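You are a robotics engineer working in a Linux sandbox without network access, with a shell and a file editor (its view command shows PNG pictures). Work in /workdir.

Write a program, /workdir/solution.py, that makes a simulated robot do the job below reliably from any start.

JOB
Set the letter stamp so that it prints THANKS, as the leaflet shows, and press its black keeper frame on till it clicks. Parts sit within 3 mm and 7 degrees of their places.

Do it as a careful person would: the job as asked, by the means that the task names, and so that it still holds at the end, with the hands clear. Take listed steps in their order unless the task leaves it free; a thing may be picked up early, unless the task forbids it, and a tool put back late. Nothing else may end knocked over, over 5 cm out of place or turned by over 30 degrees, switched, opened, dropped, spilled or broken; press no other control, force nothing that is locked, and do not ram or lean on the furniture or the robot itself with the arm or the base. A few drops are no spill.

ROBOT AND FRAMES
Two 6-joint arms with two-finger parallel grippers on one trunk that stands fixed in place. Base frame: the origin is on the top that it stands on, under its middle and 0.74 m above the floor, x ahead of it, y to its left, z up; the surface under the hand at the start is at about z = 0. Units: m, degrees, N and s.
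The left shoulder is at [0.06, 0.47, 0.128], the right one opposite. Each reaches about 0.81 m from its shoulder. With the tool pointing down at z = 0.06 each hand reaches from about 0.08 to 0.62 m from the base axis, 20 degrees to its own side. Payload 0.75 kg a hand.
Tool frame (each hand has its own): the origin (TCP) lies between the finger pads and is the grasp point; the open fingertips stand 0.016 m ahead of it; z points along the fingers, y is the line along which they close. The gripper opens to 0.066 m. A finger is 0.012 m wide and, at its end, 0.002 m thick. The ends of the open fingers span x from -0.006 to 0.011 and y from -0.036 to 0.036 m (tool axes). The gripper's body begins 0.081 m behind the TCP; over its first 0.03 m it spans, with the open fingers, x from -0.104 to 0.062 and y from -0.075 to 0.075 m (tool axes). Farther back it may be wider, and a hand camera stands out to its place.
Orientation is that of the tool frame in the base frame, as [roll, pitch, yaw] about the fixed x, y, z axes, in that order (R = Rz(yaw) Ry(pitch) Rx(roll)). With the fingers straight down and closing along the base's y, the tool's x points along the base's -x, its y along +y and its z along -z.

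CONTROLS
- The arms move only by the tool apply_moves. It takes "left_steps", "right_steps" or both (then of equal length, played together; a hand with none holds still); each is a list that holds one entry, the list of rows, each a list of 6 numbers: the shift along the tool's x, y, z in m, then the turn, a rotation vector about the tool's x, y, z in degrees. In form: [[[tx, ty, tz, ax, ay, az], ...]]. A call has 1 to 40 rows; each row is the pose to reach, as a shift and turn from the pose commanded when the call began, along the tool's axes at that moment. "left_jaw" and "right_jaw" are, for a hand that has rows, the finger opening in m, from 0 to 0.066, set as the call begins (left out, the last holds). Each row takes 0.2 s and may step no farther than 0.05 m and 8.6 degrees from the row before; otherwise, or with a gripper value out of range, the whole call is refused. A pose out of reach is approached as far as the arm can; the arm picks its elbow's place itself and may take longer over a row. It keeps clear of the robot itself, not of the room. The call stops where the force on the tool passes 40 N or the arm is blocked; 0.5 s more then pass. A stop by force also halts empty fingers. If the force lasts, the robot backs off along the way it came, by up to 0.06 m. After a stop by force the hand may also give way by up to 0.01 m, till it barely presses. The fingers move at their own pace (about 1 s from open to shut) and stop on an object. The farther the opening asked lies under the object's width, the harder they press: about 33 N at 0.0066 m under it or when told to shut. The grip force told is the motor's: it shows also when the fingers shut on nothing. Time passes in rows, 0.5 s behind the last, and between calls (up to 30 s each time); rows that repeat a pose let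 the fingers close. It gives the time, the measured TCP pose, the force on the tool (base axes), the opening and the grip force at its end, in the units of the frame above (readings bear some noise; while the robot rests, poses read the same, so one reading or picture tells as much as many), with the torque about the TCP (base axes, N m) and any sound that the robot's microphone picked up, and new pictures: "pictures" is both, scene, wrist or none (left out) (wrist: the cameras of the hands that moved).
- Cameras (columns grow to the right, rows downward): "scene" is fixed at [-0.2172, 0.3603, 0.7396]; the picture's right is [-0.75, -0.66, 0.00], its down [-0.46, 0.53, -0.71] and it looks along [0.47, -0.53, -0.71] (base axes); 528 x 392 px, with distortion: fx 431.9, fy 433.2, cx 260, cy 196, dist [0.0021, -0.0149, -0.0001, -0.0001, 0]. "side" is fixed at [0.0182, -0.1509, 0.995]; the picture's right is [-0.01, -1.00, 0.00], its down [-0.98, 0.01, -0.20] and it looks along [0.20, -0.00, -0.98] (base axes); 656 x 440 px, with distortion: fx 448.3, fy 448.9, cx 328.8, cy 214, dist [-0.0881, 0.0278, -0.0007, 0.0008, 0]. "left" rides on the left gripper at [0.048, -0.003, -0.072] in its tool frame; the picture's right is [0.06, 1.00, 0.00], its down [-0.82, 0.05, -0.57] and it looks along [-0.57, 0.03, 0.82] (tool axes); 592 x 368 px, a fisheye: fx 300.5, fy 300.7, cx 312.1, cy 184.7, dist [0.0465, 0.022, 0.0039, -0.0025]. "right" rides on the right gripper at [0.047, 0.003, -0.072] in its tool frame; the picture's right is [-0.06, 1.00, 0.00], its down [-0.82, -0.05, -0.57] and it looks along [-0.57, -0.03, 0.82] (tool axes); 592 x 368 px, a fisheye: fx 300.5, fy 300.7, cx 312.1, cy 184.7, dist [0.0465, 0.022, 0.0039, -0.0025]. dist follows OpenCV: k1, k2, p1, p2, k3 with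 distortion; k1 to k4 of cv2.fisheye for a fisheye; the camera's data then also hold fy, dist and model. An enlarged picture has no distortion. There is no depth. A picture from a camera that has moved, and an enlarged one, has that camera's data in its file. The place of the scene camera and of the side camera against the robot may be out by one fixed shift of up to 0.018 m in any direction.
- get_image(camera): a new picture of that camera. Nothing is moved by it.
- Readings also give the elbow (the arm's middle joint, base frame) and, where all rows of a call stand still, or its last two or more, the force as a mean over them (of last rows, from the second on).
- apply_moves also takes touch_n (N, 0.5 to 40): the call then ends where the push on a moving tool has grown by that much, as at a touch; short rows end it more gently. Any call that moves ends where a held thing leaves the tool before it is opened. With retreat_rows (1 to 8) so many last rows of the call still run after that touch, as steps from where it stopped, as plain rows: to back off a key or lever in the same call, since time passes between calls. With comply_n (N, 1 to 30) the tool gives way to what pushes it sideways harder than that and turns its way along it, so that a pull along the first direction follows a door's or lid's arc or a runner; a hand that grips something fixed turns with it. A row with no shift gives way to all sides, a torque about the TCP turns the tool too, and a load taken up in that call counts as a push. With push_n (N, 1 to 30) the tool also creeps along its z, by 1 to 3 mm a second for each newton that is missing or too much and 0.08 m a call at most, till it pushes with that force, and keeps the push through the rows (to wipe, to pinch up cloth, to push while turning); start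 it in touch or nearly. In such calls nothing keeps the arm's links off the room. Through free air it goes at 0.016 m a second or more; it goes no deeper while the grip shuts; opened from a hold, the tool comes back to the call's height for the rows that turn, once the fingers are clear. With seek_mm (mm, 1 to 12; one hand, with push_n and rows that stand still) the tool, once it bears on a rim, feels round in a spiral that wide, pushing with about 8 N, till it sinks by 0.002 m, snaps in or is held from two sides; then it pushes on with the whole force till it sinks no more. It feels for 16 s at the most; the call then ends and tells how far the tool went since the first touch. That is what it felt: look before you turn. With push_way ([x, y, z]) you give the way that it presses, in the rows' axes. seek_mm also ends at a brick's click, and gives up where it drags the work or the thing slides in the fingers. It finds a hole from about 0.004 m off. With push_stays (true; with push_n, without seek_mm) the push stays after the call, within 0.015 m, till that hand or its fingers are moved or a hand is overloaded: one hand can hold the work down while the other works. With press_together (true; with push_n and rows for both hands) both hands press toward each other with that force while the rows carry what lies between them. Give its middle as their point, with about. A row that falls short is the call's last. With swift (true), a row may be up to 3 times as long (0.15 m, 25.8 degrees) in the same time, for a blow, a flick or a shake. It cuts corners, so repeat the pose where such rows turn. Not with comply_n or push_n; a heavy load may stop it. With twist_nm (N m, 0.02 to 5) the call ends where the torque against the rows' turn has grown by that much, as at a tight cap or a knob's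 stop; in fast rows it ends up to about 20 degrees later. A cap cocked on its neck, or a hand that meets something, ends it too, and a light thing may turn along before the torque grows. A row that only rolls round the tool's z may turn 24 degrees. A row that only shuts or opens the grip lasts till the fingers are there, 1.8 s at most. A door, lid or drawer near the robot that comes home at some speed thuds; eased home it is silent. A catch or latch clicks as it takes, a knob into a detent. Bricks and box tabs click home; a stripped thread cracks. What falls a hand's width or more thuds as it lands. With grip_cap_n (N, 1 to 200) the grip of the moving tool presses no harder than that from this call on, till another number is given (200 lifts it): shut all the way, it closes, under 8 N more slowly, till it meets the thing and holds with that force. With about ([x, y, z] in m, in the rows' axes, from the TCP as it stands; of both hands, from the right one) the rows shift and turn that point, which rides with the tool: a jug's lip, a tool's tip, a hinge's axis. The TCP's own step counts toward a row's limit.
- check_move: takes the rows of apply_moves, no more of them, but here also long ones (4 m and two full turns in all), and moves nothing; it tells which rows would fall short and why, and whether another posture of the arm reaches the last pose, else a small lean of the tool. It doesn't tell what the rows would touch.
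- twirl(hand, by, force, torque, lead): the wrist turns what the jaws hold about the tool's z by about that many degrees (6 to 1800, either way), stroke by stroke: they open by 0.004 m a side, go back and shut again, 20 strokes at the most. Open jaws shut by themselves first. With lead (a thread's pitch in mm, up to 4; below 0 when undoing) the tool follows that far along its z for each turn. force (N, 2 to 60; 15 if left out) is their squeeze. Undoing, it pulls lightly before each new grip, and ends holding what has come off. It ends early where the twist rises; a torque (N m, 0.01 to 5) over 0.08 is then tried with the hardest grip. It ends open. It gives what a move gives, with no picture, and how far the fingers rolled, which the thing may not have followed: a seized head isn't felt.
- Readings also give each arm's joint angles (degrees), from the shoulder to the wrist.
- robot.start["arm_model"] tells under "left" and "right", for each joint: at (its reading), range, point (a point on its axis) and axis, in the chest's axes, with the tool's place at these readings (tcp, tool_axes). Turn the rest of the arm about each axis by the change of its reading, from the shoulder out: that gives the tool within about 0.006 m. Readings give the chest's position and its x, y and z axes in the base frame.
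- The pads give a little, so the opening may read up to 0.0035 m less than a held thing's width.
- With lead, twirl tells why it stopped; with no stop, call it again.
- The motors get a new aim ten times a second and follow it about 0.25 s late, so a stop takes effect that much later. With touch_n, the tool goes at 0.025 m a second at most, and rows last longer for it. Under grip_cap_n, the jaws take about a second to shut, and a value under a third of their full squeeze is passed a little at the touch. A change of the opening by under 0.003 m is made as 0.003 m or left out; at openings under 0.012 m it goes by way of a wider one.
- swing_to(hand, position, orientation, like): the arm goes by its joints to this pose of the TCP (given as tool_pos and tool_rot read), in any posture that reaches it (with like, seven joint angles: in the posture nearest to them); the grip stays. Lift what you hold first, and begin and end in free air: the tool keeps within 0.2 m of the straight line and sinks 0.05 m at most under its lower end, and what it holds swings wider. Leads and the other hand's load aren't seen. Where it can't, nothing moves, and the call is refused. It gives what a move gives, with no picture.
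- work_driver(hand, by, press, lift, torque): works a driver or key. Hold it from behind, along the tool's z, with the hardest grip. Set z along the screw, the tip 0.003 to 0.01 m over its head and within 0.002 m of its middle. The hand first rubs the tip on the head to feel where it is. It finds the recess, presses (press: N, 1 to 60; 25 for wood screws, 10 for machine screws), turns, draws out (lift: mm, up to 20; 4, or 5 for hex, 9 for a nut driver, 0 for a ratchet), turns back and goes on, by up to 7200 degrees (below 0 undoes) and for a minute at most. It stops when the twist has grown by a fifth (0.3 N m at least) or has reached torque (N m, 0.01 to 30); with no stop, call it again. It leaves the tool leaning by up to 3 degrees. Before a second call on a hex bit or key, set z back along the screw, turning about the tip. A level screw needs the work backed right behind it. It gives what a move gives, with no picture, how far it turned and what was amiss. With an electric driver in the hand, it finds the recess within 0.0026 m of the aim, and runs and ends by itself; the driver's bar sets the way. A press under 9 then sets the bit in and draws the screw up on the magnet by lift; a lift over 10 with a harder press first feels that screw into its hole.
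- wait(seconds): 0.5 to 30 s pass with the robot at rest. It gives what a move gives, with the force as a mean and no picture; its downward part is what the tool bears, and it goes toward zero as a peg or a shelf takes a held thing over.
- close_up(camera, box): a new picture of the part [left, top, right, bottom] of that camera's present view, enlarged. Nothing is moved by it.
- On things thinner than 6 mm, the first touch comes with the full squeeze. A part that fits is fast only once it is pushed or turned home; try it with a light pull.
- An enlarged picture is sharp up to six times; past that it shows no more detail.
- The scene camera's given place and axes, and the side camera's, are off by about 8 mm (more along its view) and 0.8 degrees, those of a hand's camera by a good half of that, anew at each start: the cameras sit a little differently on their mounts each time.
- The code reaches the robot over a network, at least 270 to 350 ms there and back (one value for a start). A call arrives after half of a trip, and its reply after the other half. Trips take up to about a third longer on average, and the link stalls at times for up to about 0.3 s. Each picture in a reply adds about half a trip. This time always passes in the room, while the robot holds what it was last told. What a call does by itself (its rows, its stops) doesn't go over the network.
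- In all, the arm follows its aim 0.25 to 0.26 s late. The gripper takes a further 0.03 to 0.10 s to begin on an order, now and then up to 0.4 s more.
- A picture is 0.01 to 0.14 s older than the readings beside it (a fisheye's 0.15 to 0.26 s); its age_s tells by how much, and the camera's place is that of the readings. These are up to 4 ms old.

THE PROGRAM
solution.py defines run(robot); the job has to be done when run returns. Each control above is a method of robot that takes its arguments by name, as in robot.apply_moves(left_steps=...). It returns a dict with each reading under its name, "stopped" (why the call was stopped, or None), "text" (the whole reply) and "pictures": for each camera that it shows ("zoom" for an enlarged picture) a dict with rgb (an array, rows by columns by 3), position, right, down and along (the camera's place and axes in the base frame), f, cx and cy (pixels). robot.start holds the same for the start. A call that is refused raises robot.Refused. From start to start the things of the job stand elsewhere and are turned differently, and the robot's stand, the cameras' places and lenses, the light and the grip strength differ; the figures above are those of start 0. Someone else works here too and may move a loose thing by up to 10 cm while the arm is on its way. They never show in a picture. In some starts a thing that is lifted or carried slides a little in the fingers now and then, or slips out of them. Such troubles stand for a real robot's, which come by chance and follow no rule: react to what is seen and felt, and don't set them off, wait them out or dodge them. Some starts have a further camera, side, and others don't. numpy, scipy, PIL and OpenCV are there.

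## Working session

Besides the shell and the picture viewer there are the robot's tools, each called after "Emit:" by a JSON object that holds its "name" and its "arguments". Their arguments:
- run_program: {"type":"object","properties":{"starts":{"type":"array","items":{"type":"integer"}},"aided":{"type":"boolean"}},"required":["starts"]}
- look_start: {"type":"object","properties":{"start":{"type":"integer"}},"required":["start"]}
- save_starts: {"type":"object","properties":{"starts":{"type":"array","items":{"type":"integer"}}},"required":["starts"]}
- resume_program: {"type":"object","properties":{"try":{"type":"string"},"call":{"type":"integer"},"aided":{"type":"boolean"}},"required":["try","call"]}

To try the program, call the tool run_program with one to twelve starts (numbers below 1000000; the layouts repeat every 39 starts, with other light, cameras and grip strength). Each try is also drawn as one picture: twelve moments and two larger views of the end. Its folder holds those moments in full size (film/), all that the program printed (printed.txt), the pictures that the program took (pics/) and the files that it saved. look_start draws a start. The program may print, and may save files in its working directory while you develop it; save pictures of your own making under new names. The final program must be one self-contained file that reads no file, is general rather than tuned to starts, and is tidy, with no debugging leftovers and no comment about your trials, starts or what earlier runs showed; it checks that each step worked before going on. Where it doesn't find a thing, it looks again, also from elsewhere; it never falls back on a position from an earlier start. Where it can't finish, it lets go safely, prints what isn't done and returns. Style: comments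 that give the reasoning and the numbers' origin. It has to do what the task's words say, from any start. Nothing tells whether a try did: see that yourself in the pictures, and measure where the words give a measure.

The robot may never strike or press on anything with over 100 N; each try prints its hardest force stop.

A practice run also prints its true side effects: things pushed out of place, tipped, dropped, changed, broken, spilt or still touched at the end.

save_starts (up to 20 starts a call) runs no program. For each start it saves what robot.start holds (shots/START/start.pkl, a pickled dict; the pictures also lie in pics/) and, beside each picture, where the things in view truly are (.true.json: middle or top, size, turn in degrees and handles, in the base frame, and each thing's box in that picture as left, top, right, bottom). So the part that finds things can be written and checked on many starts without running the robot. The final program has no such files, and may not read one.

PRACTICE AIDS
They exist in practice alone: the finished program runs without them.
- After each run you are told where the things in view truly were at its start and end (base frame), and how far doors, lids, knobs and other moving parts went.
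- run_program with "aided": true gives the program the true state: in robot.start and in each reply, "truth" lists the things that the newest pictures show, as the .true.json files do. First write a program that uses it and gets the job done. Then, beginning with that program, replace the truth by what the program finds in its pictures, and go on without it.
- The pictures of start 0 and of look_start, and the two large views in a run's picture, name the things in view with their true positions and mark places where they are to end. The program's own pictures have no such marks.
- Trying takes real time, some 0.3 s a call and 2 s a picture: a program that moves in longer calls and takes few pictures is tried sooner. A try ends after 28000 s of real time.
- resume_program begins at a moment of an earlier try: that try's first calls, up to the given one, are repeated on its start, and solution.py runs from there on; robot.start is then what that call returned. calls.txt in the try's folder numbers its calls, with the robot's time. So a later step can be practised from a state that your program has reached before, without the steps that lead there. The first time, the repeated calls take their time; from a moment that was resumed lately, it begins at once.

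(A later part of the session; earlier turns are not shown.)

```bash
cd /workdir; mkdir -p dev; cat > dev/lay.py <<'E'
import json,glob,pickle
for s in range(39):
    th={}
    for f in sorted(glob.glob(f'shots/{s}/pics/*.true.json')):
        for t in json.load(open(f))['things']:
            th[(t['name'],tuple(t['centre']))]=t
    st=pickle.load(open(f'shots/{s}/start.pkl','rb'))
    print('==',s,list(st['pictures']),st['left_tool_pos'],st['right_tool_pos'], 'shoulder',st['arm_model']['left']['point'][1], st['chest position'])
    for (n,c),t in th.items():
        print('    ',n,c,t['size'],t['yaw'],t['tilt'],{k:v for k,v in t.items() if k not in('name','centre','size','yaw','tilt','box','foot_top_z')} or '')
E
python3 dev/lay.py > dev/lay.txt; head -120 dev/lay.txt; grep == dev/lay.txt
```

```text
== 0 ['scene', 'right', 'left', 'side'] [0.2873, -0.0086, 0.213] [0.4073, -0.4376, 0.2715] shoulder [0.06, 0.47, 0.0] [0.0002, 0.0002, 0.128]
     maple stamp mount (0.157, -0.146, 0.016) [0.166, 0.042, 0.031] -6.0 0 
     red letter block (0.17, 0.239, 0.015) [0.018, 0.022, 0.03] 51.0 0 
     orange letter block (0.335, -0.375, 0.015) [0.018, 0.022, 0.03] 160.0 0 
     yellow letter block (0.292, 0.178, 0.015) [0.018, 0.022, 0.03] 157.0 0 
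     green letter block (0.253, 0.03, 0.015) [0.018, 0.022, 0.03] -166.0 0 
     blue letter block (0.316, -0.274, 0.015) [0.018, 0.022, 0.03] 2.0 0 
     purple letter block (0.42, -0.167, 0.015) [0.018, 0.022, 0.03] 114.0 0 
     black keeper frame (0.36, -0.06, 0.015) [0.166, 0.042, 0.006] -90.0 0 
     pink letter block (0.303, 0.14, 0.015) [0.018, 0.022, 0.03] -90.0 0 
     teal letter block (0.303, -0.2, 0.015) [0.018, 0.022, 0.03] -90.0 0 
     leaflet (0.595, -0.102, 0.133) [0.42, 0.193, 0.265] -85.0 0 
     white ball finial (0.245, 0.322, 0.011) [0.023, 0.023, 0.022] -90.0 0 
     treats chalkboard (0.375, 0.37, 0.072) [0.13, 0.004, 0.13] -90.0 0 
     white ball finial (0.245, 0.38, 0.011) [0.023, 0.023, 0.022] -90.0 0 
== 1 ['scene', 'right', 'left', 'side'] [0.351, 0.0314, 0.2128] [0.3419, -0.2395, 0.2161] shoulder [0.06, 0.47, 0.0] [-0.0001, -0.0001, 0.128]
     maple stamp mount (0.153, -0.128, 0.016) [0.166, 0.042, 0.031] -151.0 0 
     red letter block (0.292, -0.307, 0.015) [0.018, 0.022, 0.03] 173.0 0 
     orange letter block (0.412, 0.11, 0.015) [0.018, 0.022, 0.03] 78.0 0 
     yellow letter block (0.263, 0.0, 0.015) [0.018, 0.022, 0.03] -140.0 0 
     green letter block (0.298, -0.104, 0.015) [0.018, 0.022, 0.03] 72.0 0 
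     blue letter block (0.375, -0.386, 0.015) [0.018, 0.022, 0.03] 45.0 0 
     purple letter block (0.123, -0.033, 0.015) [0.018, 0.022, 0.03] 147.0 0 
     black keeper frame (0.36, -0.06, 0.015) [0.166, 0.042, 0.006] -90.0 0 
     teal letter block (0.303, -0.2, 0.015) [0.018, 0.022, 0.03] -90.0 0 
     pink letter block (0.303, 0.14, 0.015) [0.018, 0.022, 0.03] -90.0 0 
     leaflet (0.573, -0.082, 0.133) [0.42, 0.193, 0.265] -90.0 0 
     treats chalkboard (0.375, 0.37, 0.072) [0.13, 0.004, 0.13] -90.0 0 
     white ball finial (0.245, 0.322, 0.011) [0.023, 0.023, 0.022] -90.0 0 
     white ball finial (0.245, 0.38, 0.011) [0.023, 0.023, 0.022] -90.0 0 
== 2 ['scene', 'right', 'left', 'side'] [0.3943, 0.4696, 0.2017] [0.2792, -0.3119, 0.3199] shoulder [0.06, 0.47, 0.0] [0.0, -0.0001, 0.128]
     maple stamp mount (0.102, -0.283, 0.016) [0.166, 0.042, 0.031] 136.0 0 
     red letter block (0.234, -0.015, 0.015) [0.018, 0.022, 0.03] -26.0 0 
     orange letter block (0.301, -0.244, 0.015) [0.018, 0.022, 0.03] 178.0 0 
     yellow letter block (0.357, 0.128, 0.015) [0.018, 0.022, 0.03] 6.0 0 
     green letter block (0.278, -0.116, 0.015) [0.018, 0.022, 0.03] -88.0 0 
     blue letter block (0.213, -0.087, 0.015) [0.018, 0.022, 0.03] 114.0 0 
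     purple letter block (0.122, -0.153, 0.015) [0.018, 0.022, 0.03] 96.0 0 
     black keeper frame (0.36, -0.06, 0.015) [0.166, 0.042, 0.006] -90.0 0 
     treats chalkboard (0.375, 0.37, 0.072) [0.13, 0.004, 0.13] -90.0 0 
     terrazzo sign foot (0.28, 0.54, 0.016) [0.2, 0.08, 0.032] -90.0 0 
     white ball finial (0.245, 0.38, 0.011) [0.023, 0.023, 0.022] -90.0 0 
     leaflet (0.594, 0.63, 0.133) [0.42, 0.193, 0.265] -90.0 0 
     white ball finial (0.245, 0.322, 0.011) [0.023, 0.023, 0.022] -90.0 0 
     grooved post (0.317, 0.725, 0.08) [0.022, 0.018, 0.146] 0.0 0 
     grooved post (0.253, 0.725, 0.08) [0.022, 0.018, 0.146] 0.0 0 
     teal letter block (0.303, -0.2, 0.015) [0.018, 0.022, 0.03] -90.0 0 
== 3 ['scene', 'right', 'left', 'side'] [0.3507, 0.0345, 0.2124] [0.3645, -0.2884, 0.268] shoulder [0.06, 0.47, 0.0] [-0.0002, 0.0001, 0.1281]
     maple stamp mount (0.212, -0.251, 0.016) [0.166, 0.042, 0.031] -56.0 0 
     red letter block (0.181, 0.141, 0.015) [0.018, 0.022, 0.03] -105.0 0 
     orange letter block (0.293, -0.001, 0.015) [0.018, 0.022, 0.03] 153.0 0 
     yellow letter block (0.44, 0.011, 0.015) [0.018, 0.022, 0.03] -142.0 0 
     green letter block (0.435, -0.08, 0.015) [0.018, 0.022, 0.03] 94.0 0 
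     blue letter block (0.359, -0.348, 0.015) [0.018, 0.022, 0.03] -24.0 0 
     purple letter block (0.216, 0.069, 0.015) [0.018, 0.022, 0.03] -105.0 0 
     black keeper frame (0.36, -0.06, 0.015) [0.166, 0.042, 0.006] -90.0 0 
     pink letter block (0.303, 0.14, 0.015) [0.018, 0.022, 0.03] -90.0 0 
     teal letter block (0.303, -0.2, 0.015) [0.018, 0.022, 0.03] -90.0 0 
     leaflet (0.582, -0.064, 0.133) [0.42, 0.193, 0.265] -92.0 0 
     treats chalkboard (0.375, 0.37, 0.072) [0.13, 0.004, 0.13] -90.0 0 
     white ball finial (0.245, 0.322, 0.011) [0.023, 0.023, 0.022] -90.0 0 
     white ball finial (0.245, 0.38, 0.011) [0.023, 0.023, 0.022] -90.0 0 
== 4 ['scene', 'right', 'left', 'side'] [0.3502, 0.0338, 0.2128] [0.3188, -0.3387, 0.3147] shoulder [0.06, 0.47, 0.0] [0.0001, -0.0001, 0.128]
     maple stamp mount (0.174, -0.173, 0.016) [0.166, 0.042, 0.031] -89.0 0 
     red letter block (0.158, 0.207, 0.015) [0.018, 0.022, 0.03] 64.0 0 
     orange letter block (0.428, -0.233, 0.015) [0.018, 0.022, 0.03] -34.0 0 
     yellow letter block (0.414, 0.093, 0.015) [0.018, 0.022, 0.03] -171.0 0 
     green letter block (0.427, 0.013, 0.015) [0.018, 0.022, 0.03] -90.0 0 
     blue letter block (0.169, 0.033, 0.015) [0.018, 0.022, 0.03] 51.0 0 
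     purple letter block (0.095, 0.077, 0.015) [0.018, 0.022, 0.03] -116.0 0 
     black keeper frame (0.36, -0.06, 0.015) [0.166, 0.042, 0.006] -90.0 0 
     pink letter block (0.303, 0.14, 0.015) [0.018, 0.022, 0.03] -90.0 0 
     teal letter block (0.303, -0.2, 0.015) [0.018, 0.022, 0.03] -90.0 0 
     leaflet (0.598, -0.138, 0.133) [0.42, 0.193, 0.265] -89.0 0 
     white ball finial (0.245, 0.322, 0.011) [0.023, 0.023, 0.022] -90.0 0 
     treats chalkboard (0.375, 0.37, 0.072) [0.13, 0.004, 0.13] -90.0 0 
     white ball finial (0.245, 0.38, 0.011) [0.023, 0.023, 0.022] -90.0 0 
== 5 ['scene', 'right', 'left', 'side'] [0.287, 0.0116, 0.2125] [0.3784, -0.4031, 0.2543] shoulder [0.06, 0.47, 0.0] [-0.0, 0.0, 0.1281]
     maple stamp mount (0.154, 0.076, 0.016) [0.166, 0.042, 0.031] 48.0 0 
     red letter block (0.045, 0.109, 0.015) [0.018, 0.022, 0.03] -108.0 0 
     orange letter block (0.154, -0.119, 0.015) [0.018, 0.022, 0.03] -165.0 0 
     yellow letter block (0.257, 0.085, 0.015) [0.018, 0.022, 0.03] -107.0 0 
     green letter block (0.224, -0.297, 0.015) [0.018, 0.022, 0.03] 142.0 0 
     blue letter block (0.122, -0.229, 0.015) [0.018, 0.022, 0.03] -150.0 0 
     purple letter block (0.236, -0.096, 0.015) [0.018, 0.022, 0.03] 171.0 0 
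     black keeper frame (0.31, -0.06, 0.015) [0.166, 0.042, 0.006] -90.0 0 
     pink letter block (0.253, 0.14, 0.015) [0.018, 0.022, 0.03] -90.0 0 
     leaflet (0.509, -0.049, 0.133) [0.42, 0.193, 0.265] -77.0 0 
     teal letter block (0.253, -0.2, 0.015) [0.018, 0.022, 0.03] -90.0 0 
     white ball finial (0.195, 0.322, 0.011) [0.023, 0.023, 0.022] -90.0 0 
     treats chalkboard (0.325, 0.37, 0.072) [0.13, 0.004, 0.13] -90.0 0 
     white ball finial (0.195, 0.38, 0.011) [0.023, 0.023, 0.022] -90.0 0 
== 6 ['scene', 'right', 'left', 'side'] [0.3964, 0.469, 0.2745] [0.3128, -0.3778, 0.2816] shoulder [0.06, 0.47, 0.0] [-0.0001, 0.0001, 0.128]
     maple stamp mount (0.151, -0.054, 0.016) [0.166, 0.042, 0.031] -70.0 0 
     red letter block (0.282, -0.262, 0.015) [0.018, 0.022, 0.03] -112.0 0 
     orange letter block (0.22, -0.339, 0.015) [0.018, 0.022, 0.03] -10.0 0 
     yellow letter block (0.274, -0.144, 0.015) [0.018, 0.022, 0.03] 35.0 0 
     green letter block (0.233, -0.071, 0.015) [0.018, 0.022, 0.03] 62.0 0 
     blue letter block (0.21, -0.231, 0.015) [0.018, 0.022, 0.03] 6.0 0 
     purple letter block (0.235, -0.005, 0.015) [0.018, 0.022, 0.03] -85.0 0 
     black keeper frame (0.36, -0.06, 0.015) [0.166, 0.042, 0.006] -90.0 0 
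     treats chalkboard (0.375, 0.37, 0.072) [0.13, 0.004, 0.13] -90.0 0 
     terrazzo sign foot (0.28, 0.54, 0.016) [0.2, 0.08, 0.032] -90.0 0 
     leaflet (0.594, 0.63, 0.133) [0.42, 0.193, 0.265] -90.0 0 
     white ball finial (0.245, 0.38, 0.011) [0.023, 0.023, 0.022] -90.0 0 
     teal letter block (0.303, -0.2, 0.015) [0.018, 0.022, 0.03] -90.0 0 
     grooved post (0.317, 0.725, 0.08) [0.022, 0.018, 0.146] 0.0 0 
     white ball finial (0.245, 0.322, 0.011) [0.023, 0.023, 0.022] -90.0 0 
     grooved post (0.253, 0.725, 0.08) [0.022, 0.018, 0.146] 0.0 0 
== 7 ['scene', 'right', 'left', 'side'] [0.3955, 0.468, 0.2357] [0.2971, -0.3692, 0.2427] shoulder [0.06, 0.47, 0.0] [0.0001, -0.0001, 0.128]
     maple stamp mount (0.294, -0.044, 0.016) [0.166, 0.042, 0.031] -93.0 0 
     red letter block (0.298, -0.244, 0.015) [0.018, 0.022, 0.03] -75.0 0 
     orange letter block (0.428, -0.105, 0.015) [0.018, 0.022, 0.03] 72.0 0 
     yellow letter block (0.321, 0.072, 0.015) [0.018, 0.022, 0.03] -6.0 0 
     green letter block (0.271, -0.334, 0.015) [0.018, 0.022, 0.03] -105.0 0 
     blue letter block (0.174, -0.089, 0.015) [0.018, 0.022, 0.03] 37.0 0 
     purple letter block (0.172, -0.175, 0.015) [0.018, 0.022, 0.03] -132.0 0 
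     black keeper frame (0.36, -0.06, 0.015) [0.166, 0.042, 0.006] -90.0 0 
     treats chalkboard (0.375, 0.37, 0.072) [0.13, 0.004, 0.13] -90.0 0 
     terrazzo sign foot (0.28, 0.54, 0.016) [0.2, 0.08, 0.032] -90.0 0 
== 0 ['scene', 'right', 'left', 'side'] [0.2873, -0.0086, 0.213] [0.4073, -0.4376, 0.2715] shoulder [0.06, 0.47, 0.0] [0.0002, 0.0002, 0.128]
== 1 ['scene', 'right', 'left', 'side'] [0.351, 0.0314, 0.2128] [0.3419, -0.2395, 0.2161] shoulder [0.06, 0.47, 0.0] [-0.0001, -0.0001, 0.128]
== 2 ['scene', 'right', 'left', 'side'] [0.3943, 0.4696, 0.2017] [0.2792, -0.3119, 0.3199] shoulder [0.06, 0.47, 0.0] [0.0, -0.0001, 0.128]
== 3 ['scene', 'right', 'left', 'side'] [0.3507, 0.0345, 0.2124] [0.3645, -0.2884, 0.268] shoulder [0.06, 0.47, 0.0] [-0.0002, 0.0001, 0.1281]
== 4 ['scene', 'right', 'left', 'side'] [0.3502, 0.0338, 0.2128] [0.3188, -0.3387, 0.3147] shoulder [0.06, 0.47, 0.0] [0.0001, -0.0001, 0.128]
== 5 ['scene', 'right', 'left', 'side'] [0.287, 0.0116, 0.2125] [0.3784, -0.4031, 0.2543] shoulder [0.06, 0.47, 0.0] [-0.0, 0.0, 0.1281]
== 6 ['scene', 'right', 'left', 'side'] [0.3964, 0.469, 0.2745] [0.3128, -0.3778, 0.2816] shoulder [0.06, 0.47, 0.0] [-0.0001, 0.0001, 0.128]
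== 7 ['scene', 'right', 'left', 'side'] [0.3955, 0.468, 0.2357] [0.2971, -0.3692, 0.2427] shoulder [0.06, 0.47, 0.0] [0.0001, -0.0001, 0.128]
== 8 ['scene', 'right', 'left', 'side'] [0.396, 0.4696, 0.2814] [0.2804, -0.3938, 0.2889] shoulder [0.06, 0.47, 0.0] [0.0001, -0.0001, 0.1279]
== 9 ['scene', 'right', 'left', 'side'] [0.3961, 0.469, 0.2735] [0.294, -0.429, 0.2806] shoulder [0.06, 0.47, 0.0] [0.0002, -0.0, 0.1279]
== 10 ['scene', 'right', 'left', 'side'] [0.3958, 0.4702, 0.2523] [0.3643, -0.4026, 0.2582] shoulder [0.06, 0.47, 0.0] [-0.0002, -0.0, 0.1281]
== 11 ['scene', 'right', 'left', 'side'] [0.2873, 0.0085, 0.213] [0.3014, -0.4104, 0.2411] shoulder [0.06, 0.47, 0.0] [-0.0, -0.0001, 0.1279]
== 12 ['scene', 'right', 'left', 'side'] [0.3483, 0.057, 0.2369] [0.3684, -0.1947, 0.2149] shoulder [0.06, 0.47, 0.0] [-0.0, -0.0001, 0.1279]
== 13 ['scene', 'right', 'left', 'side'] [0.3508, 0.027, 0.2126] [0.3077, -0.2842, 0.2968] shoulder [0.06, 0.47, 0.0] [-0.0, -0.0, 0.1279]
== 14 ['scene', 'right', 'left', 'side'] [0.3964, 0.4687, 0.2809] [0.2601, -0.3746, 0.2883] shoulder [0.06, 0.47, 0.0] [0.0001, -0.0001, 0.1281]
== 15 ['scene', 'right', 'left', 'side'] [0.3464, 0.0635, 0.2117] [0.3957, -0.2632, 0.2143] shoulder [0.06, 0.47, 0.0] [-0.0001, -0.0, 0.1281]
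== 16 ['scene', 'right', 'left', 'side'] [0.3962, 0.4687, 0.2544] [0.3176, -0.2722, 0.2604] shoulder [0.06, 0.47, 0.0] [0.0001, 0.0, 0.1278]
== 17 ['scene', 'right', 'left', 'side'] [0.3339, 0.1155, 0.2571] [0.3705, -0.1903, 0.2145] shoulder [0.06, 0.47, 0.0] [0.0002, 0.0, 0.1278]
== 18 ['scene', 'right', 'left', 'side'] [0.3945, 0.4713, 0.2018] [0.3503, -0.4564, 0.3216] shoulder [0.06, 0.47, 0.0] [0.0, -0.0, 0.128]
== 19 ['scene', 'right', 'left', 'side'] [0.396, 0.4683, 0.2642] [0.2805, -0.3647, 0.2724] shoulder [0.06, 0.47, 0.0] [-0.0001, -0.0001, 0.1281]
== 20 ['scene', 'right', 'left', 'side'] [0.2871, 0.0044, 0.2123] [0.3505, -0.3872, 0.2984] shoulder [0.06, 0.47, 0.0] [-0.0001, -0.0, 0.128]
== 21 ['scene', 'right', 'left', 'side'] [0.3947, 0.471, 0.2019] [0.3362, -0.3835, 0.3246] shoulder [0.06, 0.47, 0.0] [0.0, 0.0, 0.128]
== 22 ['scene', 'right', 'left', 'side'] [0.3947, 0.4711, 0.2018] [0.3277, -0.4414, 0.3203] shoulder [0.06, 0.47, 0.0] [-0.0001, -0.0001, 0.128]
== 23 ['scene', 'right', 'left', 'side'] [0.3969, 0.4699, 0.2898] [0.3201, -0.4938, 0.2962] shoulder [0.06, 0.47, 0.0] [-0.0, -0.0, 0.1281]
== 24 ['scene', 'right', 'left', 'side'] [0.2874, 0.0149, 0.2131] [0.2728, -0.2262, 0.3133] shoulder [0.06, 0.47, 0.0] [0.0, 0.0001, 0.1279]
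== 25 ['scene', 'right', 'left', 'side'] [0.2876, -0.0089, 0.2129] [0.3074, -0.2835, 0.262] shoulder [0.06, 0.47, 0.0] [-0.0, 0.0001, 0.128]
== 26 ['scene', 'right', 'left', 'side'] [0.2844, 0.2119, 0.3121] [0.2833, -0.048, 0.2673] shoulder [0.06, 0.47, 0.0] [-0.0001, -0.0001, 0.128]
== 27 ['scene', 'right', 'left', 'side'] [0.3946, 0.4711, 0.2016] [0.3273, -0.4772, 0.3395] shoulder [0.06, 0.47, 0.0] [-0.0001, 0.0001, 0.128]
== 28 ['scene', 'right', 'left', 'side'] [0.2871, 0.0014, 0.2127] [0.3092, -0.282, 0.3036] shoulder [0.06, 0.47, 0.0] [-0.0, 0.0001, 0.128]
== 29 ['scene', 'right', 'left', 'side'] [0.3965, 0.4704, 0.2727] [0.3858, -0.427, 0.2788] shoulder [0.06, 0.47, 0.0] [-0.0001, -0.0001, 0.1279]
== 30 ['scene', 'right', 'left', 'side'] [0.2872, -0.0049, 0.2128] [0.3965, -0.3933, 0.2728] shoulder [0.06, 0.47, 0.0] [-0.0, -0.0, 0.1277]
== 31 ['scene', 'right', 'left', 'side'] [0.3511, 0.032, 0.2125] [0.3728, -0.3828, 0.2863] shoulder [0.06, 0.47, 0.0] [0.0001, -0.0001, 0.1278]
== 32 ['scene', 'right', 'left', 'side'] [0.3485, 0.0492, 0.2129] [0.2844, -0.2105, 0.3134] shoulder [0.06, 0.47, 0.0] [-0.0001, -0.0001, 0.1279]
== 33 ['scene', 'right', 'left', 'side'] [0.3453, 0.0692, 0.2126] [0.4196, -0.3942, 0.2623] shoulder [0.06, 0.47, 0.0] [-0.0001, 0.0001, 0.1281]
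== 34 ['scene', 'right', 'left', 'side'] [0.3949, 0.4716, 0.2021] [0.3609, -0.4258, 0.306] shoulder [0.06, 0.47, 0.0] [-0.0, 0.0001, 0.1281]
== 35 ['scene', 'right', 'left', 'side'] [0.3212, 0.1475, 0.215] [0.3289, -0.1246, 0.2144] shoulder [0.06, 0.47, 0.0] [-0.0001, 0.0002, 0.1279]
== 36 ['scene', 'right', 'left', 'side'] [0.3944, 0.4713, 0.2018] [0.308, -0.4385, 0.3313] shoulder [0.06, 0.47, 0.0] [-0.0, -0.0002, 0.1281]
== 37 ['scene', 'right', 'left', 'side'] [0.3953, 0.4682, 0.2316] [0.3502, -0.3842, 0.2384] shoulder [0.06, 0.47, 0.0] [-0.0001, -0.0, 0.1277]
== 38 ['scene', 'right', 'left', 'side'] [0.3951, 0.4695, 0.2317] [0.2658, -0.3592, 0.2388] shoulder [0.06, 0.47, 0.0] [-0.0002, -0.0, 0.1281]
```

```bash
cd /workdir; cat > dev/mont.py <<'E'
import cv2,numpy as np,sys
def mont(files,cols,out,scale=1):
    ims=[cv2.imread(f) for f in files]
    h=max(i.shape[0] for i in ims);w=max(i.shape[1] for i in ims)
    rows=(len(ims)+cols-1)//cols
    M=np.zeros((rows*h,cols*w,3),np.uint8)
    for k,i in enumerate(ims):
        i=i.copy();cv2.putText(i,files[k][-34:],(5,15),0,0.5,(0,255,255),1)
        M[k//cols*h:k//cols*h+i.shape[0],k%cols*w:k%cols*w+i.shape[1]]=i
    if scale!=1:M=cv2.resize(M,None,fx=scale,fy=scale,interpolation=cv2.INTER_AREA)
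    cv2.imwrite(out,M)
if __name__=='__main__':
    mont(sys.argv[4:],int(sys.argv[1]),sys.argv[3],float(sys.argv[2]))
E
python3 dev/mont.py 3 1 dev/m1.png shots/{0,1,2,3,4,5,6,7,8}/pics/000_side.png;python3 dev/mont.py 3 1 dev/m2.png shots/{0,1,2,3,4,5,6,7,8}/pics/000_scene.png
```

```text
(no output)
```

View /workdir/dev/m1.png

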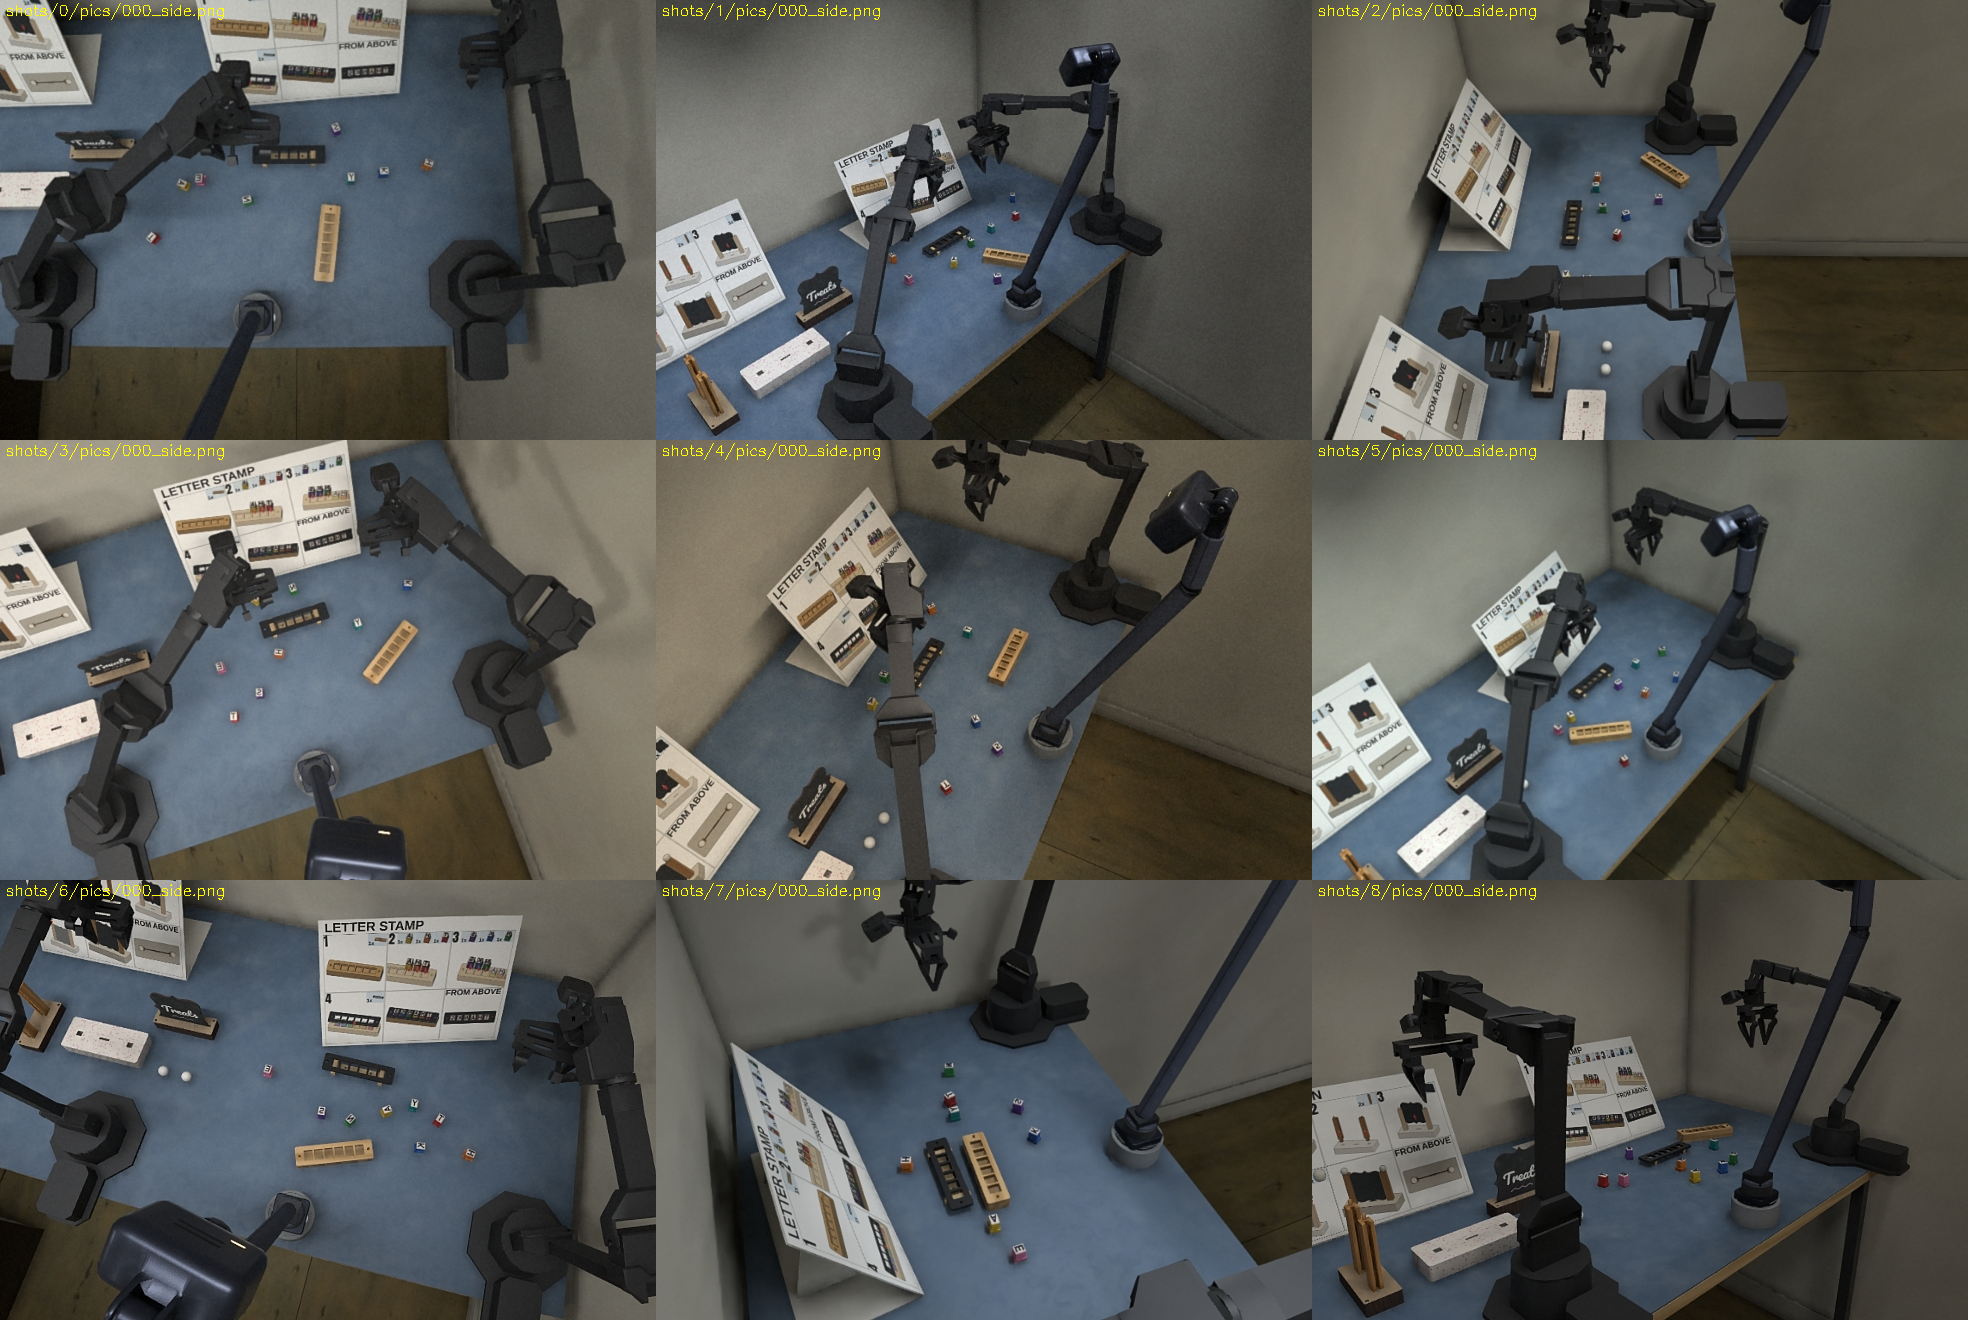

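View /workdir/dev/m2.png

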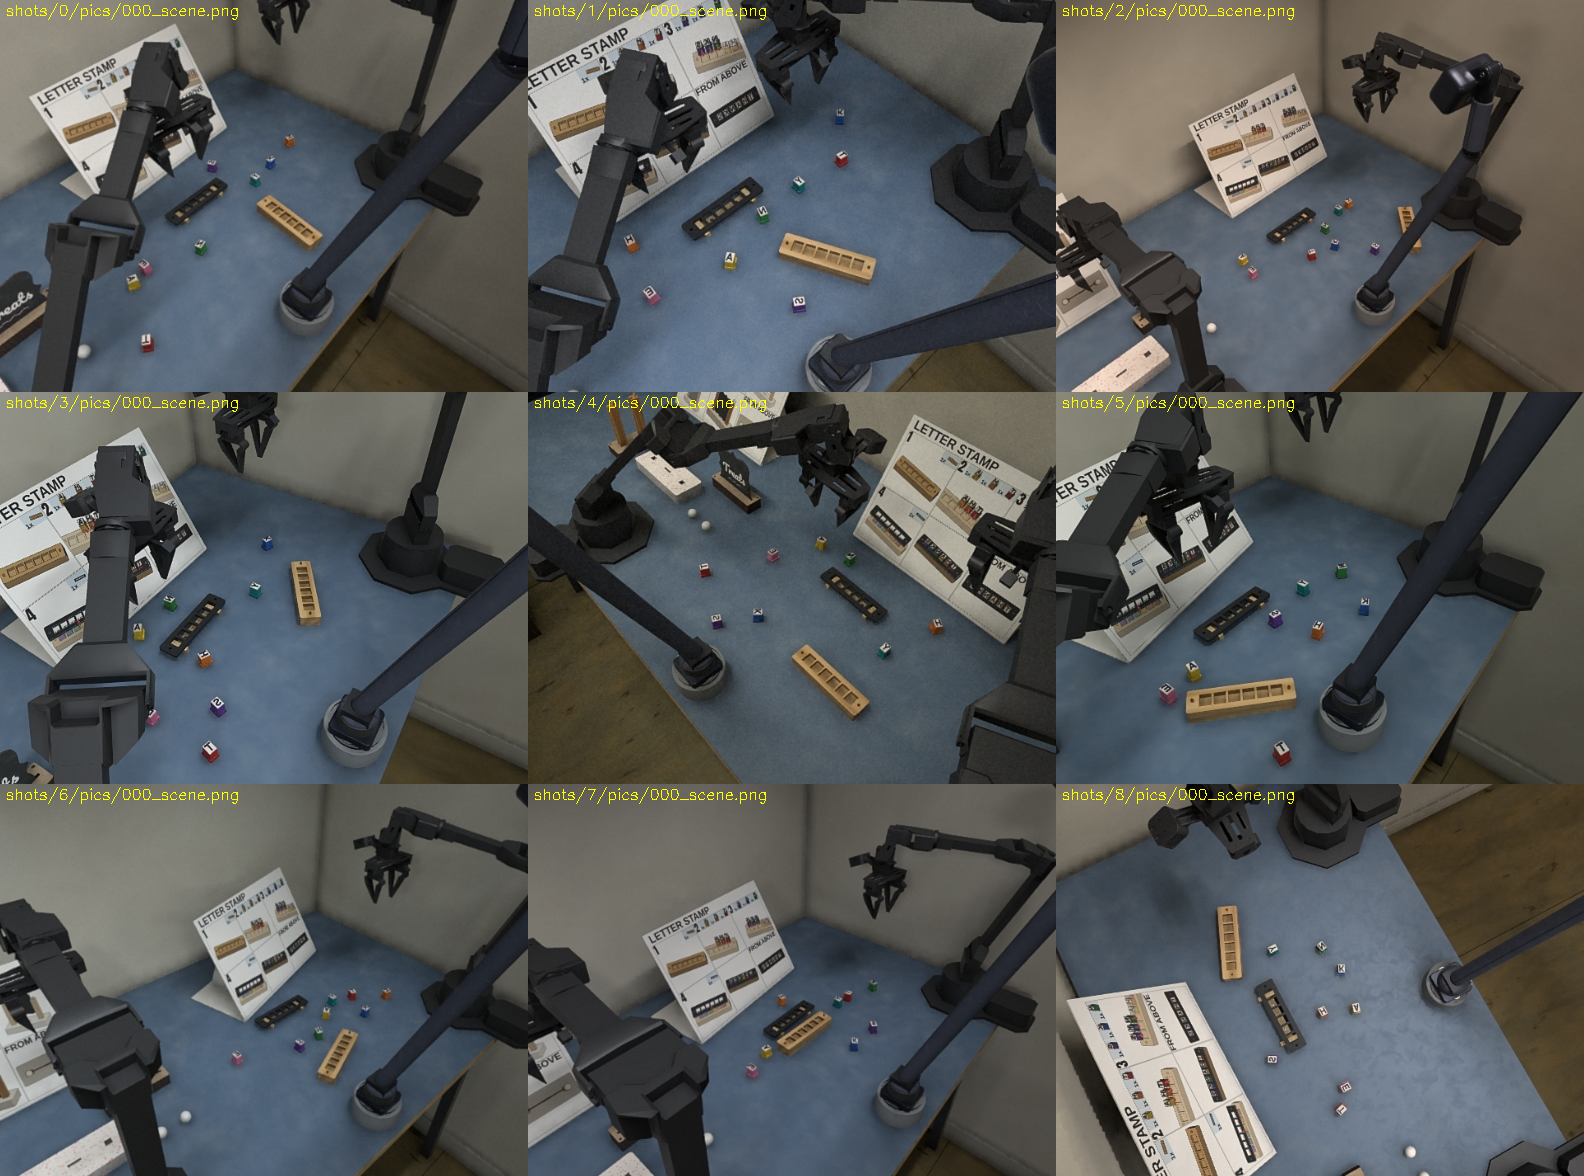

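```bash
cd /workdir; cat > solution.py <<'E'
import numpy as np, cv2
def sv(r,name,cam='zoom'):
    p=r['pictures'][cam]
    cv2.imwrite(name+'.png',p['rgb'][:,:,::-1])
    print(name,{k:(v.shape if k=='rgb' else v) for k,v in p.items()})
def run(robot):
    print([m for m in dir(robot) if not m.startswith('_')])
    r=robot.close_up(camera='side',box=[310,25,530,175]); sv(r,'leaf'); print(r['text']); print(r.keys())
    for i,b in enumerate([[318,50,392,110],[383,45,457,110],[447,45,525,110],[318,105,392,170],[380,105,450,170],[440,103,510,168]]):
        sv(robot.close_up(camera='side',box=b),f'panel{i}')
    sv(robot.close_up(camera='side',box=[285,245,385,300]),'mount')
    sv(robot.close_up(camera='side',box=[310,160,410,215]),'keeper')
    sv(robot.close_up(camera='side',box=[370,210,490,290]),'blocks')
E
```

```text
(no output)
```

Emit:
{"name": "run_program", "arguments": {"starts": [6], "aided": true}}

```text
start 6: the program ran to its end; ended at 6 s after 10 calls; force stops 0; side effects: none; picture: runs/003_start6/film.png
truly, at the start (base frame, m): maple stamp mount middle [0.151, -0.054, 0.016], turned -70.0 degrees; red letter block middle [0.282, -0.262, 0.015], turned -112.0 degrees; orange letter block middle [0.22, -0.339, 0.015], turned -10.0 degrees; yellow letter block middle [0.274, -0.144, 0.015], turned 35.0 degrees; green letter block middle [0.233, -0.071, 0.015], turned 62.0 degrees; blue letter block middle [0.21, -0.231, 0.015], turned 6.0 degrees; purple letter block middle [0.235, -0.005, 0.015], turned -85.0 degrees; black keeper frame middle [0.36, -0.06, 0.015], turned -90.0 degrees; treats chalkboard middle [0.375, 0.37, 0.072], turned -90.0 degrees; terrazzo sign foot middle [0.28, 0.54, 0.016], turned -90.0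 degrees; leaflet middle [0.594, 0.63, 0.133], turned -90.0 degrees; white ball finial middle [0.245, 0.38, 0.011], turned -90.0 degrees; teal letter block middle [0.303, -0.2, 0.015], turned -90.0 degrees; grooved post middle [0.317, 0.725, 0.08], turned 0.0 degrees; white ball finial middle [0.245, 0.322, 0.011], turned -90.0 degrees; grooved post middle [0.253, 0.725, 0.08], turned 0.0 degrees
truly, at the end (base frame, m): maple stamp mount middle [0.151, -0.054, 0.016], turned -70.0 degrees; red letter block middle [0.282, -0.262, 0.015], turned -112.0 degrees; orange letter block middle [0.22, -0.339, 0.015], turned -10.0 degrees; yellow letter block middle [0.274, -0.144, 0.015], turned 35.0 degrees; green letter block middle [0.233, -0.071, 0.015], turned 62.0 degrees; blue letter block middle [0.21, -0.231, 0.015], turned 6.0 degrees; purple letter block middle [0.235, -0.005, 0.015], turned -85.0 degrees; black keeper frame middle [0.36, -0.06, 0.015], turned -90.0 degrees; treats chalkboard middle [0.375, 0.37, 0.072], turned -90.0 degrees; terrazzo sign foot middle [0.28, 0.54, 0.016], turned -90.0 degrees; leaflet middle [0.594, 0.63, 0.133], turned -90.0 degrees; white ball finial middle [0.245, 0.38, 0.011], turned -90.0 degrees; teal letter block middle [0.303, -0.2, 0.015], turned -90.0 degrees; grooved post middle [0.317, 0.725, 0.08], turned 0.0 degrees; white ball finial middle [0.245, 0.322, 0.011], turned -90.0 degrees; grooved post middle [0.253, 0.725, 0.08], turned 0.0 degrees
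['stopped', 'text', '2.87 times; it has an f, cx and cy of its own', 'truth', 'pictures'])
panel0 {'position': array([-0.1228, -0.116 ,  1.0356]), 'right': array([ 0.2401, -0.9707,  0.    ]), 'down': array([-0.9053, -0.224 , -0.3608]), 'along': array([ 0.3503,  0.0867, -0.9326]), 'f': 3518.3, 'cx': 136.3, 'cy': 1199.7, 'age_s': 0.08, 'rgb': (444, 656, 3)}
panel1 {'position': array([-0.1228, -0.116 ,  1.0356]), 'right': array([ 0.2401, -0.9707,  0.    ]), 'down': array([-0.9053, -0.224 , -0.3608]), 'along': array([ 0.3503,  0.0867, -0.9326]), 'f': 3215.9, 'cx': -283.4, 'cy': 1135.3, 'age_s': 0.075, 'rgb': (444, 656, 3)}
panel2 {'position': array([-0.1228, -0.116 ,  1.0356]), 'right': array([ 0.2401, -0.9707,  0.    ]), 'down': array([-0.9053, -0.224 , -0.3608]), 'along': array([ 0.3503,  0.0867, -0.9326]), 'f': 3174.6, 'cx': -718.2, 'cy': 1128.7, 'age_s': 0.094, 'rgb': (444, 656, 3)}
panel3 {'position': array([-0.1228, -0.116 ,  1.0356]), 'right': array([ 0.2401, -0.9707,  0.    ]), 'down': array([-0.9053, -0.224 , -0.3608]), 'along': array([ 0.3503,  0.0867, -0.9326]), 'f': 3288.7, 'cx': 149.8, 'cy': 741.5, 'age_s': 0.079, 'rgb': (444, 656, 3)}
panel4 {'position': array([-0.1228, -0.116 ,  1.0356]), 'right': array([ 0.2401, -0.9707,  0.    ]), 'down': array([-0.9053, -0.224 , -0.3608]), 'along': array([ 0.3503,  0.0867, -0.9326]), 'f': 3271.3, 'cx': -257.0, 'cy': 740.5, 'age_s': 0.064, 'rgb': (444, 656, 3)}
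panel5 {'position': array([-0.1228, -0.116 ,  1.0356]), 'right': array([ 0.2401, -0.9707,  0.    ]), 'down': array([-0.9053, -0.224 , -0.3608]), 'along': array([ 0.3503,  0.0867, -0.9326]), 'f': 3241.3, 'cx': -659.5, 'cy': 751.7, 'age_s': 0.082, 'rgb': (444, 656, 3)}
mount {'position': array([-0.1228, -0.116 ,  1.0356]), 'right': array([ 0.2401, -0.9707,  0.    ]), 'down': array([-0.9053, -0.224 , -0.3608]), 'along': array([ 0.3503,  0.0867, -0.9326]), 'f': 3172.0, 'cx': 287.1, 'cy': -161.2, 'age_s': 0.067, 'rgb': (444, 656, 3)}
keeper {'position': array([-0.1228, -0.116 ,  1.0356]), 'right': array([ 0.2401, -0.9707,  0.    ]), 'down': array([-0.9053, -0.224 , -0.3608]), 'along': array([ 0.3503,  0.0867, -0.9326]), 'f': 3174.8, 'cx': 123.1, 'cy': 395.2, 'age_s': 0.086, 'rgb': (444, 656, 3)}
blocks {'position': array([-0.1228, -0.116 ,  1.0356]), 'right': array([ 0.2401, -0.9707,  0.    ]), 'down': array([-0.9053, -0.224 , -0.3608]), 'along': array([ 0.3503,  0.0867, -0.9326]), 'f': 2615.4, 'cx': -222.4, 'cy': 25.6, 'age_s': 0.094, 'rgb': (444, 656, 3)}
```

```bash
cd /workdir; ls runs/003_start6 runs/003_start6/*; head -c 3000 runs/003_start6/printed.txt; cat runs/003_start6/calls.txt; cd runs/003_start6; python3 ../../dev/mont.py 3 1 ../../dev/m1.png panel?.png mount.png keeper.png blocks.png
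```

```text
runs/003_start6/blocks.png
runs/003_start6/calls.txt
runs/003_start6/film.png
runs/003_start6/keeper.png
runs/003_start6/leaf.png
runs/003_start6/mount.png
runs/003_start6/panel0.png
runs/003_start6/panel1.png
runs/003_start6/panel2.png
runs/003_start6/panel3.png
runs/003_start6/panel4.png
runs/003_start6/panel5.png
runs/003_start6/printed.txt
runs/003_start6/solution.py

runs/003_start6:
blocks.png
calls.txt
film
film.png
keeper.png
leaf.png
mount.png
panel0.png
panel1.png
panel2.png
panel3.png
panel4.png
panel5.png
pics
printed.txt
solution.py

runs/003_start6/film:
00_0s.png
01_0s.png
02_0s.png
03_5s.png
04_5s.png
05_5s.png
06_5s.png
07_5s.png
08_5s.png
09_6s.png
10_6s.png
11_6s.png

runs/003_start6/pics:
000_left.json
000_left.png
000_right.json
000_right.png
000_scene.json
000_scene.png
000_side.json
000_side.png
001_zoom.json
001_zoom.png
002_zoom.json
002_zoom.png
003_zoom.json
003_zoom.png
004_zoom.json
004_zoom.png
005_zoom.json
005_zoom.png
006_zoom.json
006_zoom.png
007_zoom.json
007_zoom.png
008_zoom.json
008_zoom.png
009_zoom.json
009_zoom.png
010_zoom.json
010_zoom.png
['Refused', 'start']
leaf {'position': array([-0.1228, -0.116 ,  1.0356]), 'right': array([ 0.2401, -0.9707,  0.    ]), 'down': array([-0.9053, -0.224 , -0.3608]), 'along': array([ 0.3503,  0.0867, -0.9326]), 'f': 1393.0, 'cx': 59.2, 'cy': 555.6, 'age_s': 0.095, 'rgb': (444, 656, 3)}
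2.87 times; it has an f, cx and cy of its own
dict_keys(['stopped', 'text', '2.87 times; it has an f, cx and cy of its own', 'truth', 'pictures'])
panel0 {'position': array([-0.1228, -0.116 ,  1.0356]), 'right': array([ 0.2401, -0.9707,  0.    ]), 'down': array([-0.9053, -0.224 , -0.3608]), 'along': array([ 0.3503,  0.0867, -0.9326]), 'f': 3518.3, 'cx': 136.3, 'cy': 1199.7, 'age_s': 0.08, 'rgb': (444, 656, 3)}
panel1 {'position': array([-0.1228, -0.116 ,  1.0356]), 'right': array([ 0.2401, -0.9707,  0.    ]), 'down': array([-0.9053, -0.224 , -0.3608]), 'along': array([ 0.3503,  0.0867, -0.9326]), 'f': 3215.9, 'cx': -283.4, 'cy': 1135.3, 'age_s': 0.075, 'rgb': (444, 656, 3)}
panel2 {'position': array([-0.1228, -0.116 ,  1.0356]), 'right': array([ 0.2401, -0.9707,  0.    ]), 'down': array([-0.9053, -0.224 , -0.3608]), 'along': array([ 0.3503,  0.0867, -0.9326]), 'f': 3174.6, 'cx': -718.2, 'cy': 1128.7, 'age_s': 0.094, 'rgb': (444, 656, 3)}
panel3 {'position': array([-0.1228, -0.116 ,  1.0356]), 'right': array([ 0.2401, -0.9707,  0.    ]), 'down': array([-0.9053, -0.224 , -0.3608]), 'along': array([ 0.3503,  0.0867, -0.9326]), 'f': 3288.7, 'cx': 149.8, 'cy': 741.5, 'age_s': 0.079, 'rgb': (444, 656, 3)}
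panel4 {'position': array([-0.1228, -0.116 ,  1.0356]), 'right': array([ 0.2401, -0.9707,  0.    ]), 'down': array([-0.9053, -0.224 , -0.3608]), 'along': array([ 0.3503,  0.0867, -0.9326]), 'f': 3271.3, 'cx': -257.0, 'cy': 740.5, 'age_s': 0.064, 'rgb': (444, 656, 3)}
panel5 {'position': array([-0.1228, -0.116 ,  1.0356]), 'right': array([ 0.2401, -0.9707,  0.    ]), 'down': array([-0.9053, -0.224 , -0.3608]), 'along': array([ 0.3503,  0.0867, -0.9326]), 'f': 3241.3, 'cx': -659.5, 'cy': 751.7, 'age_s': 0.082, 'rgb': (444, 656, 3)}
mount {'position': array([-0.1228, -0.116 ,  1.0356]), 'right': array([ 0.2401, -0.9707,  0.    ]), 'down': array([-0.9053, -0.224 , -0.3608]), 'along': array([ 0.3503,  0.0867, -0.9326]), 'f': 3172.0, 'cx': 287.1, 'cy': -161.2, 'age_s': 0.067, 'rgb': (444, 656, 3)}
keeper {'position': array([-0.1228, -0.116 ,  1.0356]), 'right': array([ 0.2401, -0.9707,  0.    ]), 'down': array([-0.9053, -0.224 , -0.3608]), 'along': array([ 0.3503,  0.0867, -0.9326]), 'f': 3174.8, 'cx': 123.1, 'cy': 395.2, 'age_s': 0.086, 'rgb': (444, 656, 3)}
blocks {'position': array([-0.1228, -0.116 ,  1.0356]), 'right': array([ 0.2401, -0.9707,  0.    ]), 'down': array([-0.9053, -0.224 , -0.3608]), 'along': array([ 0.3503,  0.0867, -0.9326]), 'f': 2615.4, 'cx': -222.4, 'cy': 25.6, 'age_s': 0.094, 'rgb': (444, 656, 3)}
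1 0.2 s close_up
2 0.8 s close_up
3 1.3 s close_up
4 1.9 s close_up
5 2.4 s close_up
6 3.0 s close_up
7 3.5 s close_up
8 4.1 s close_up
9 4.6 s close_up
10 5.2 s close_up
```

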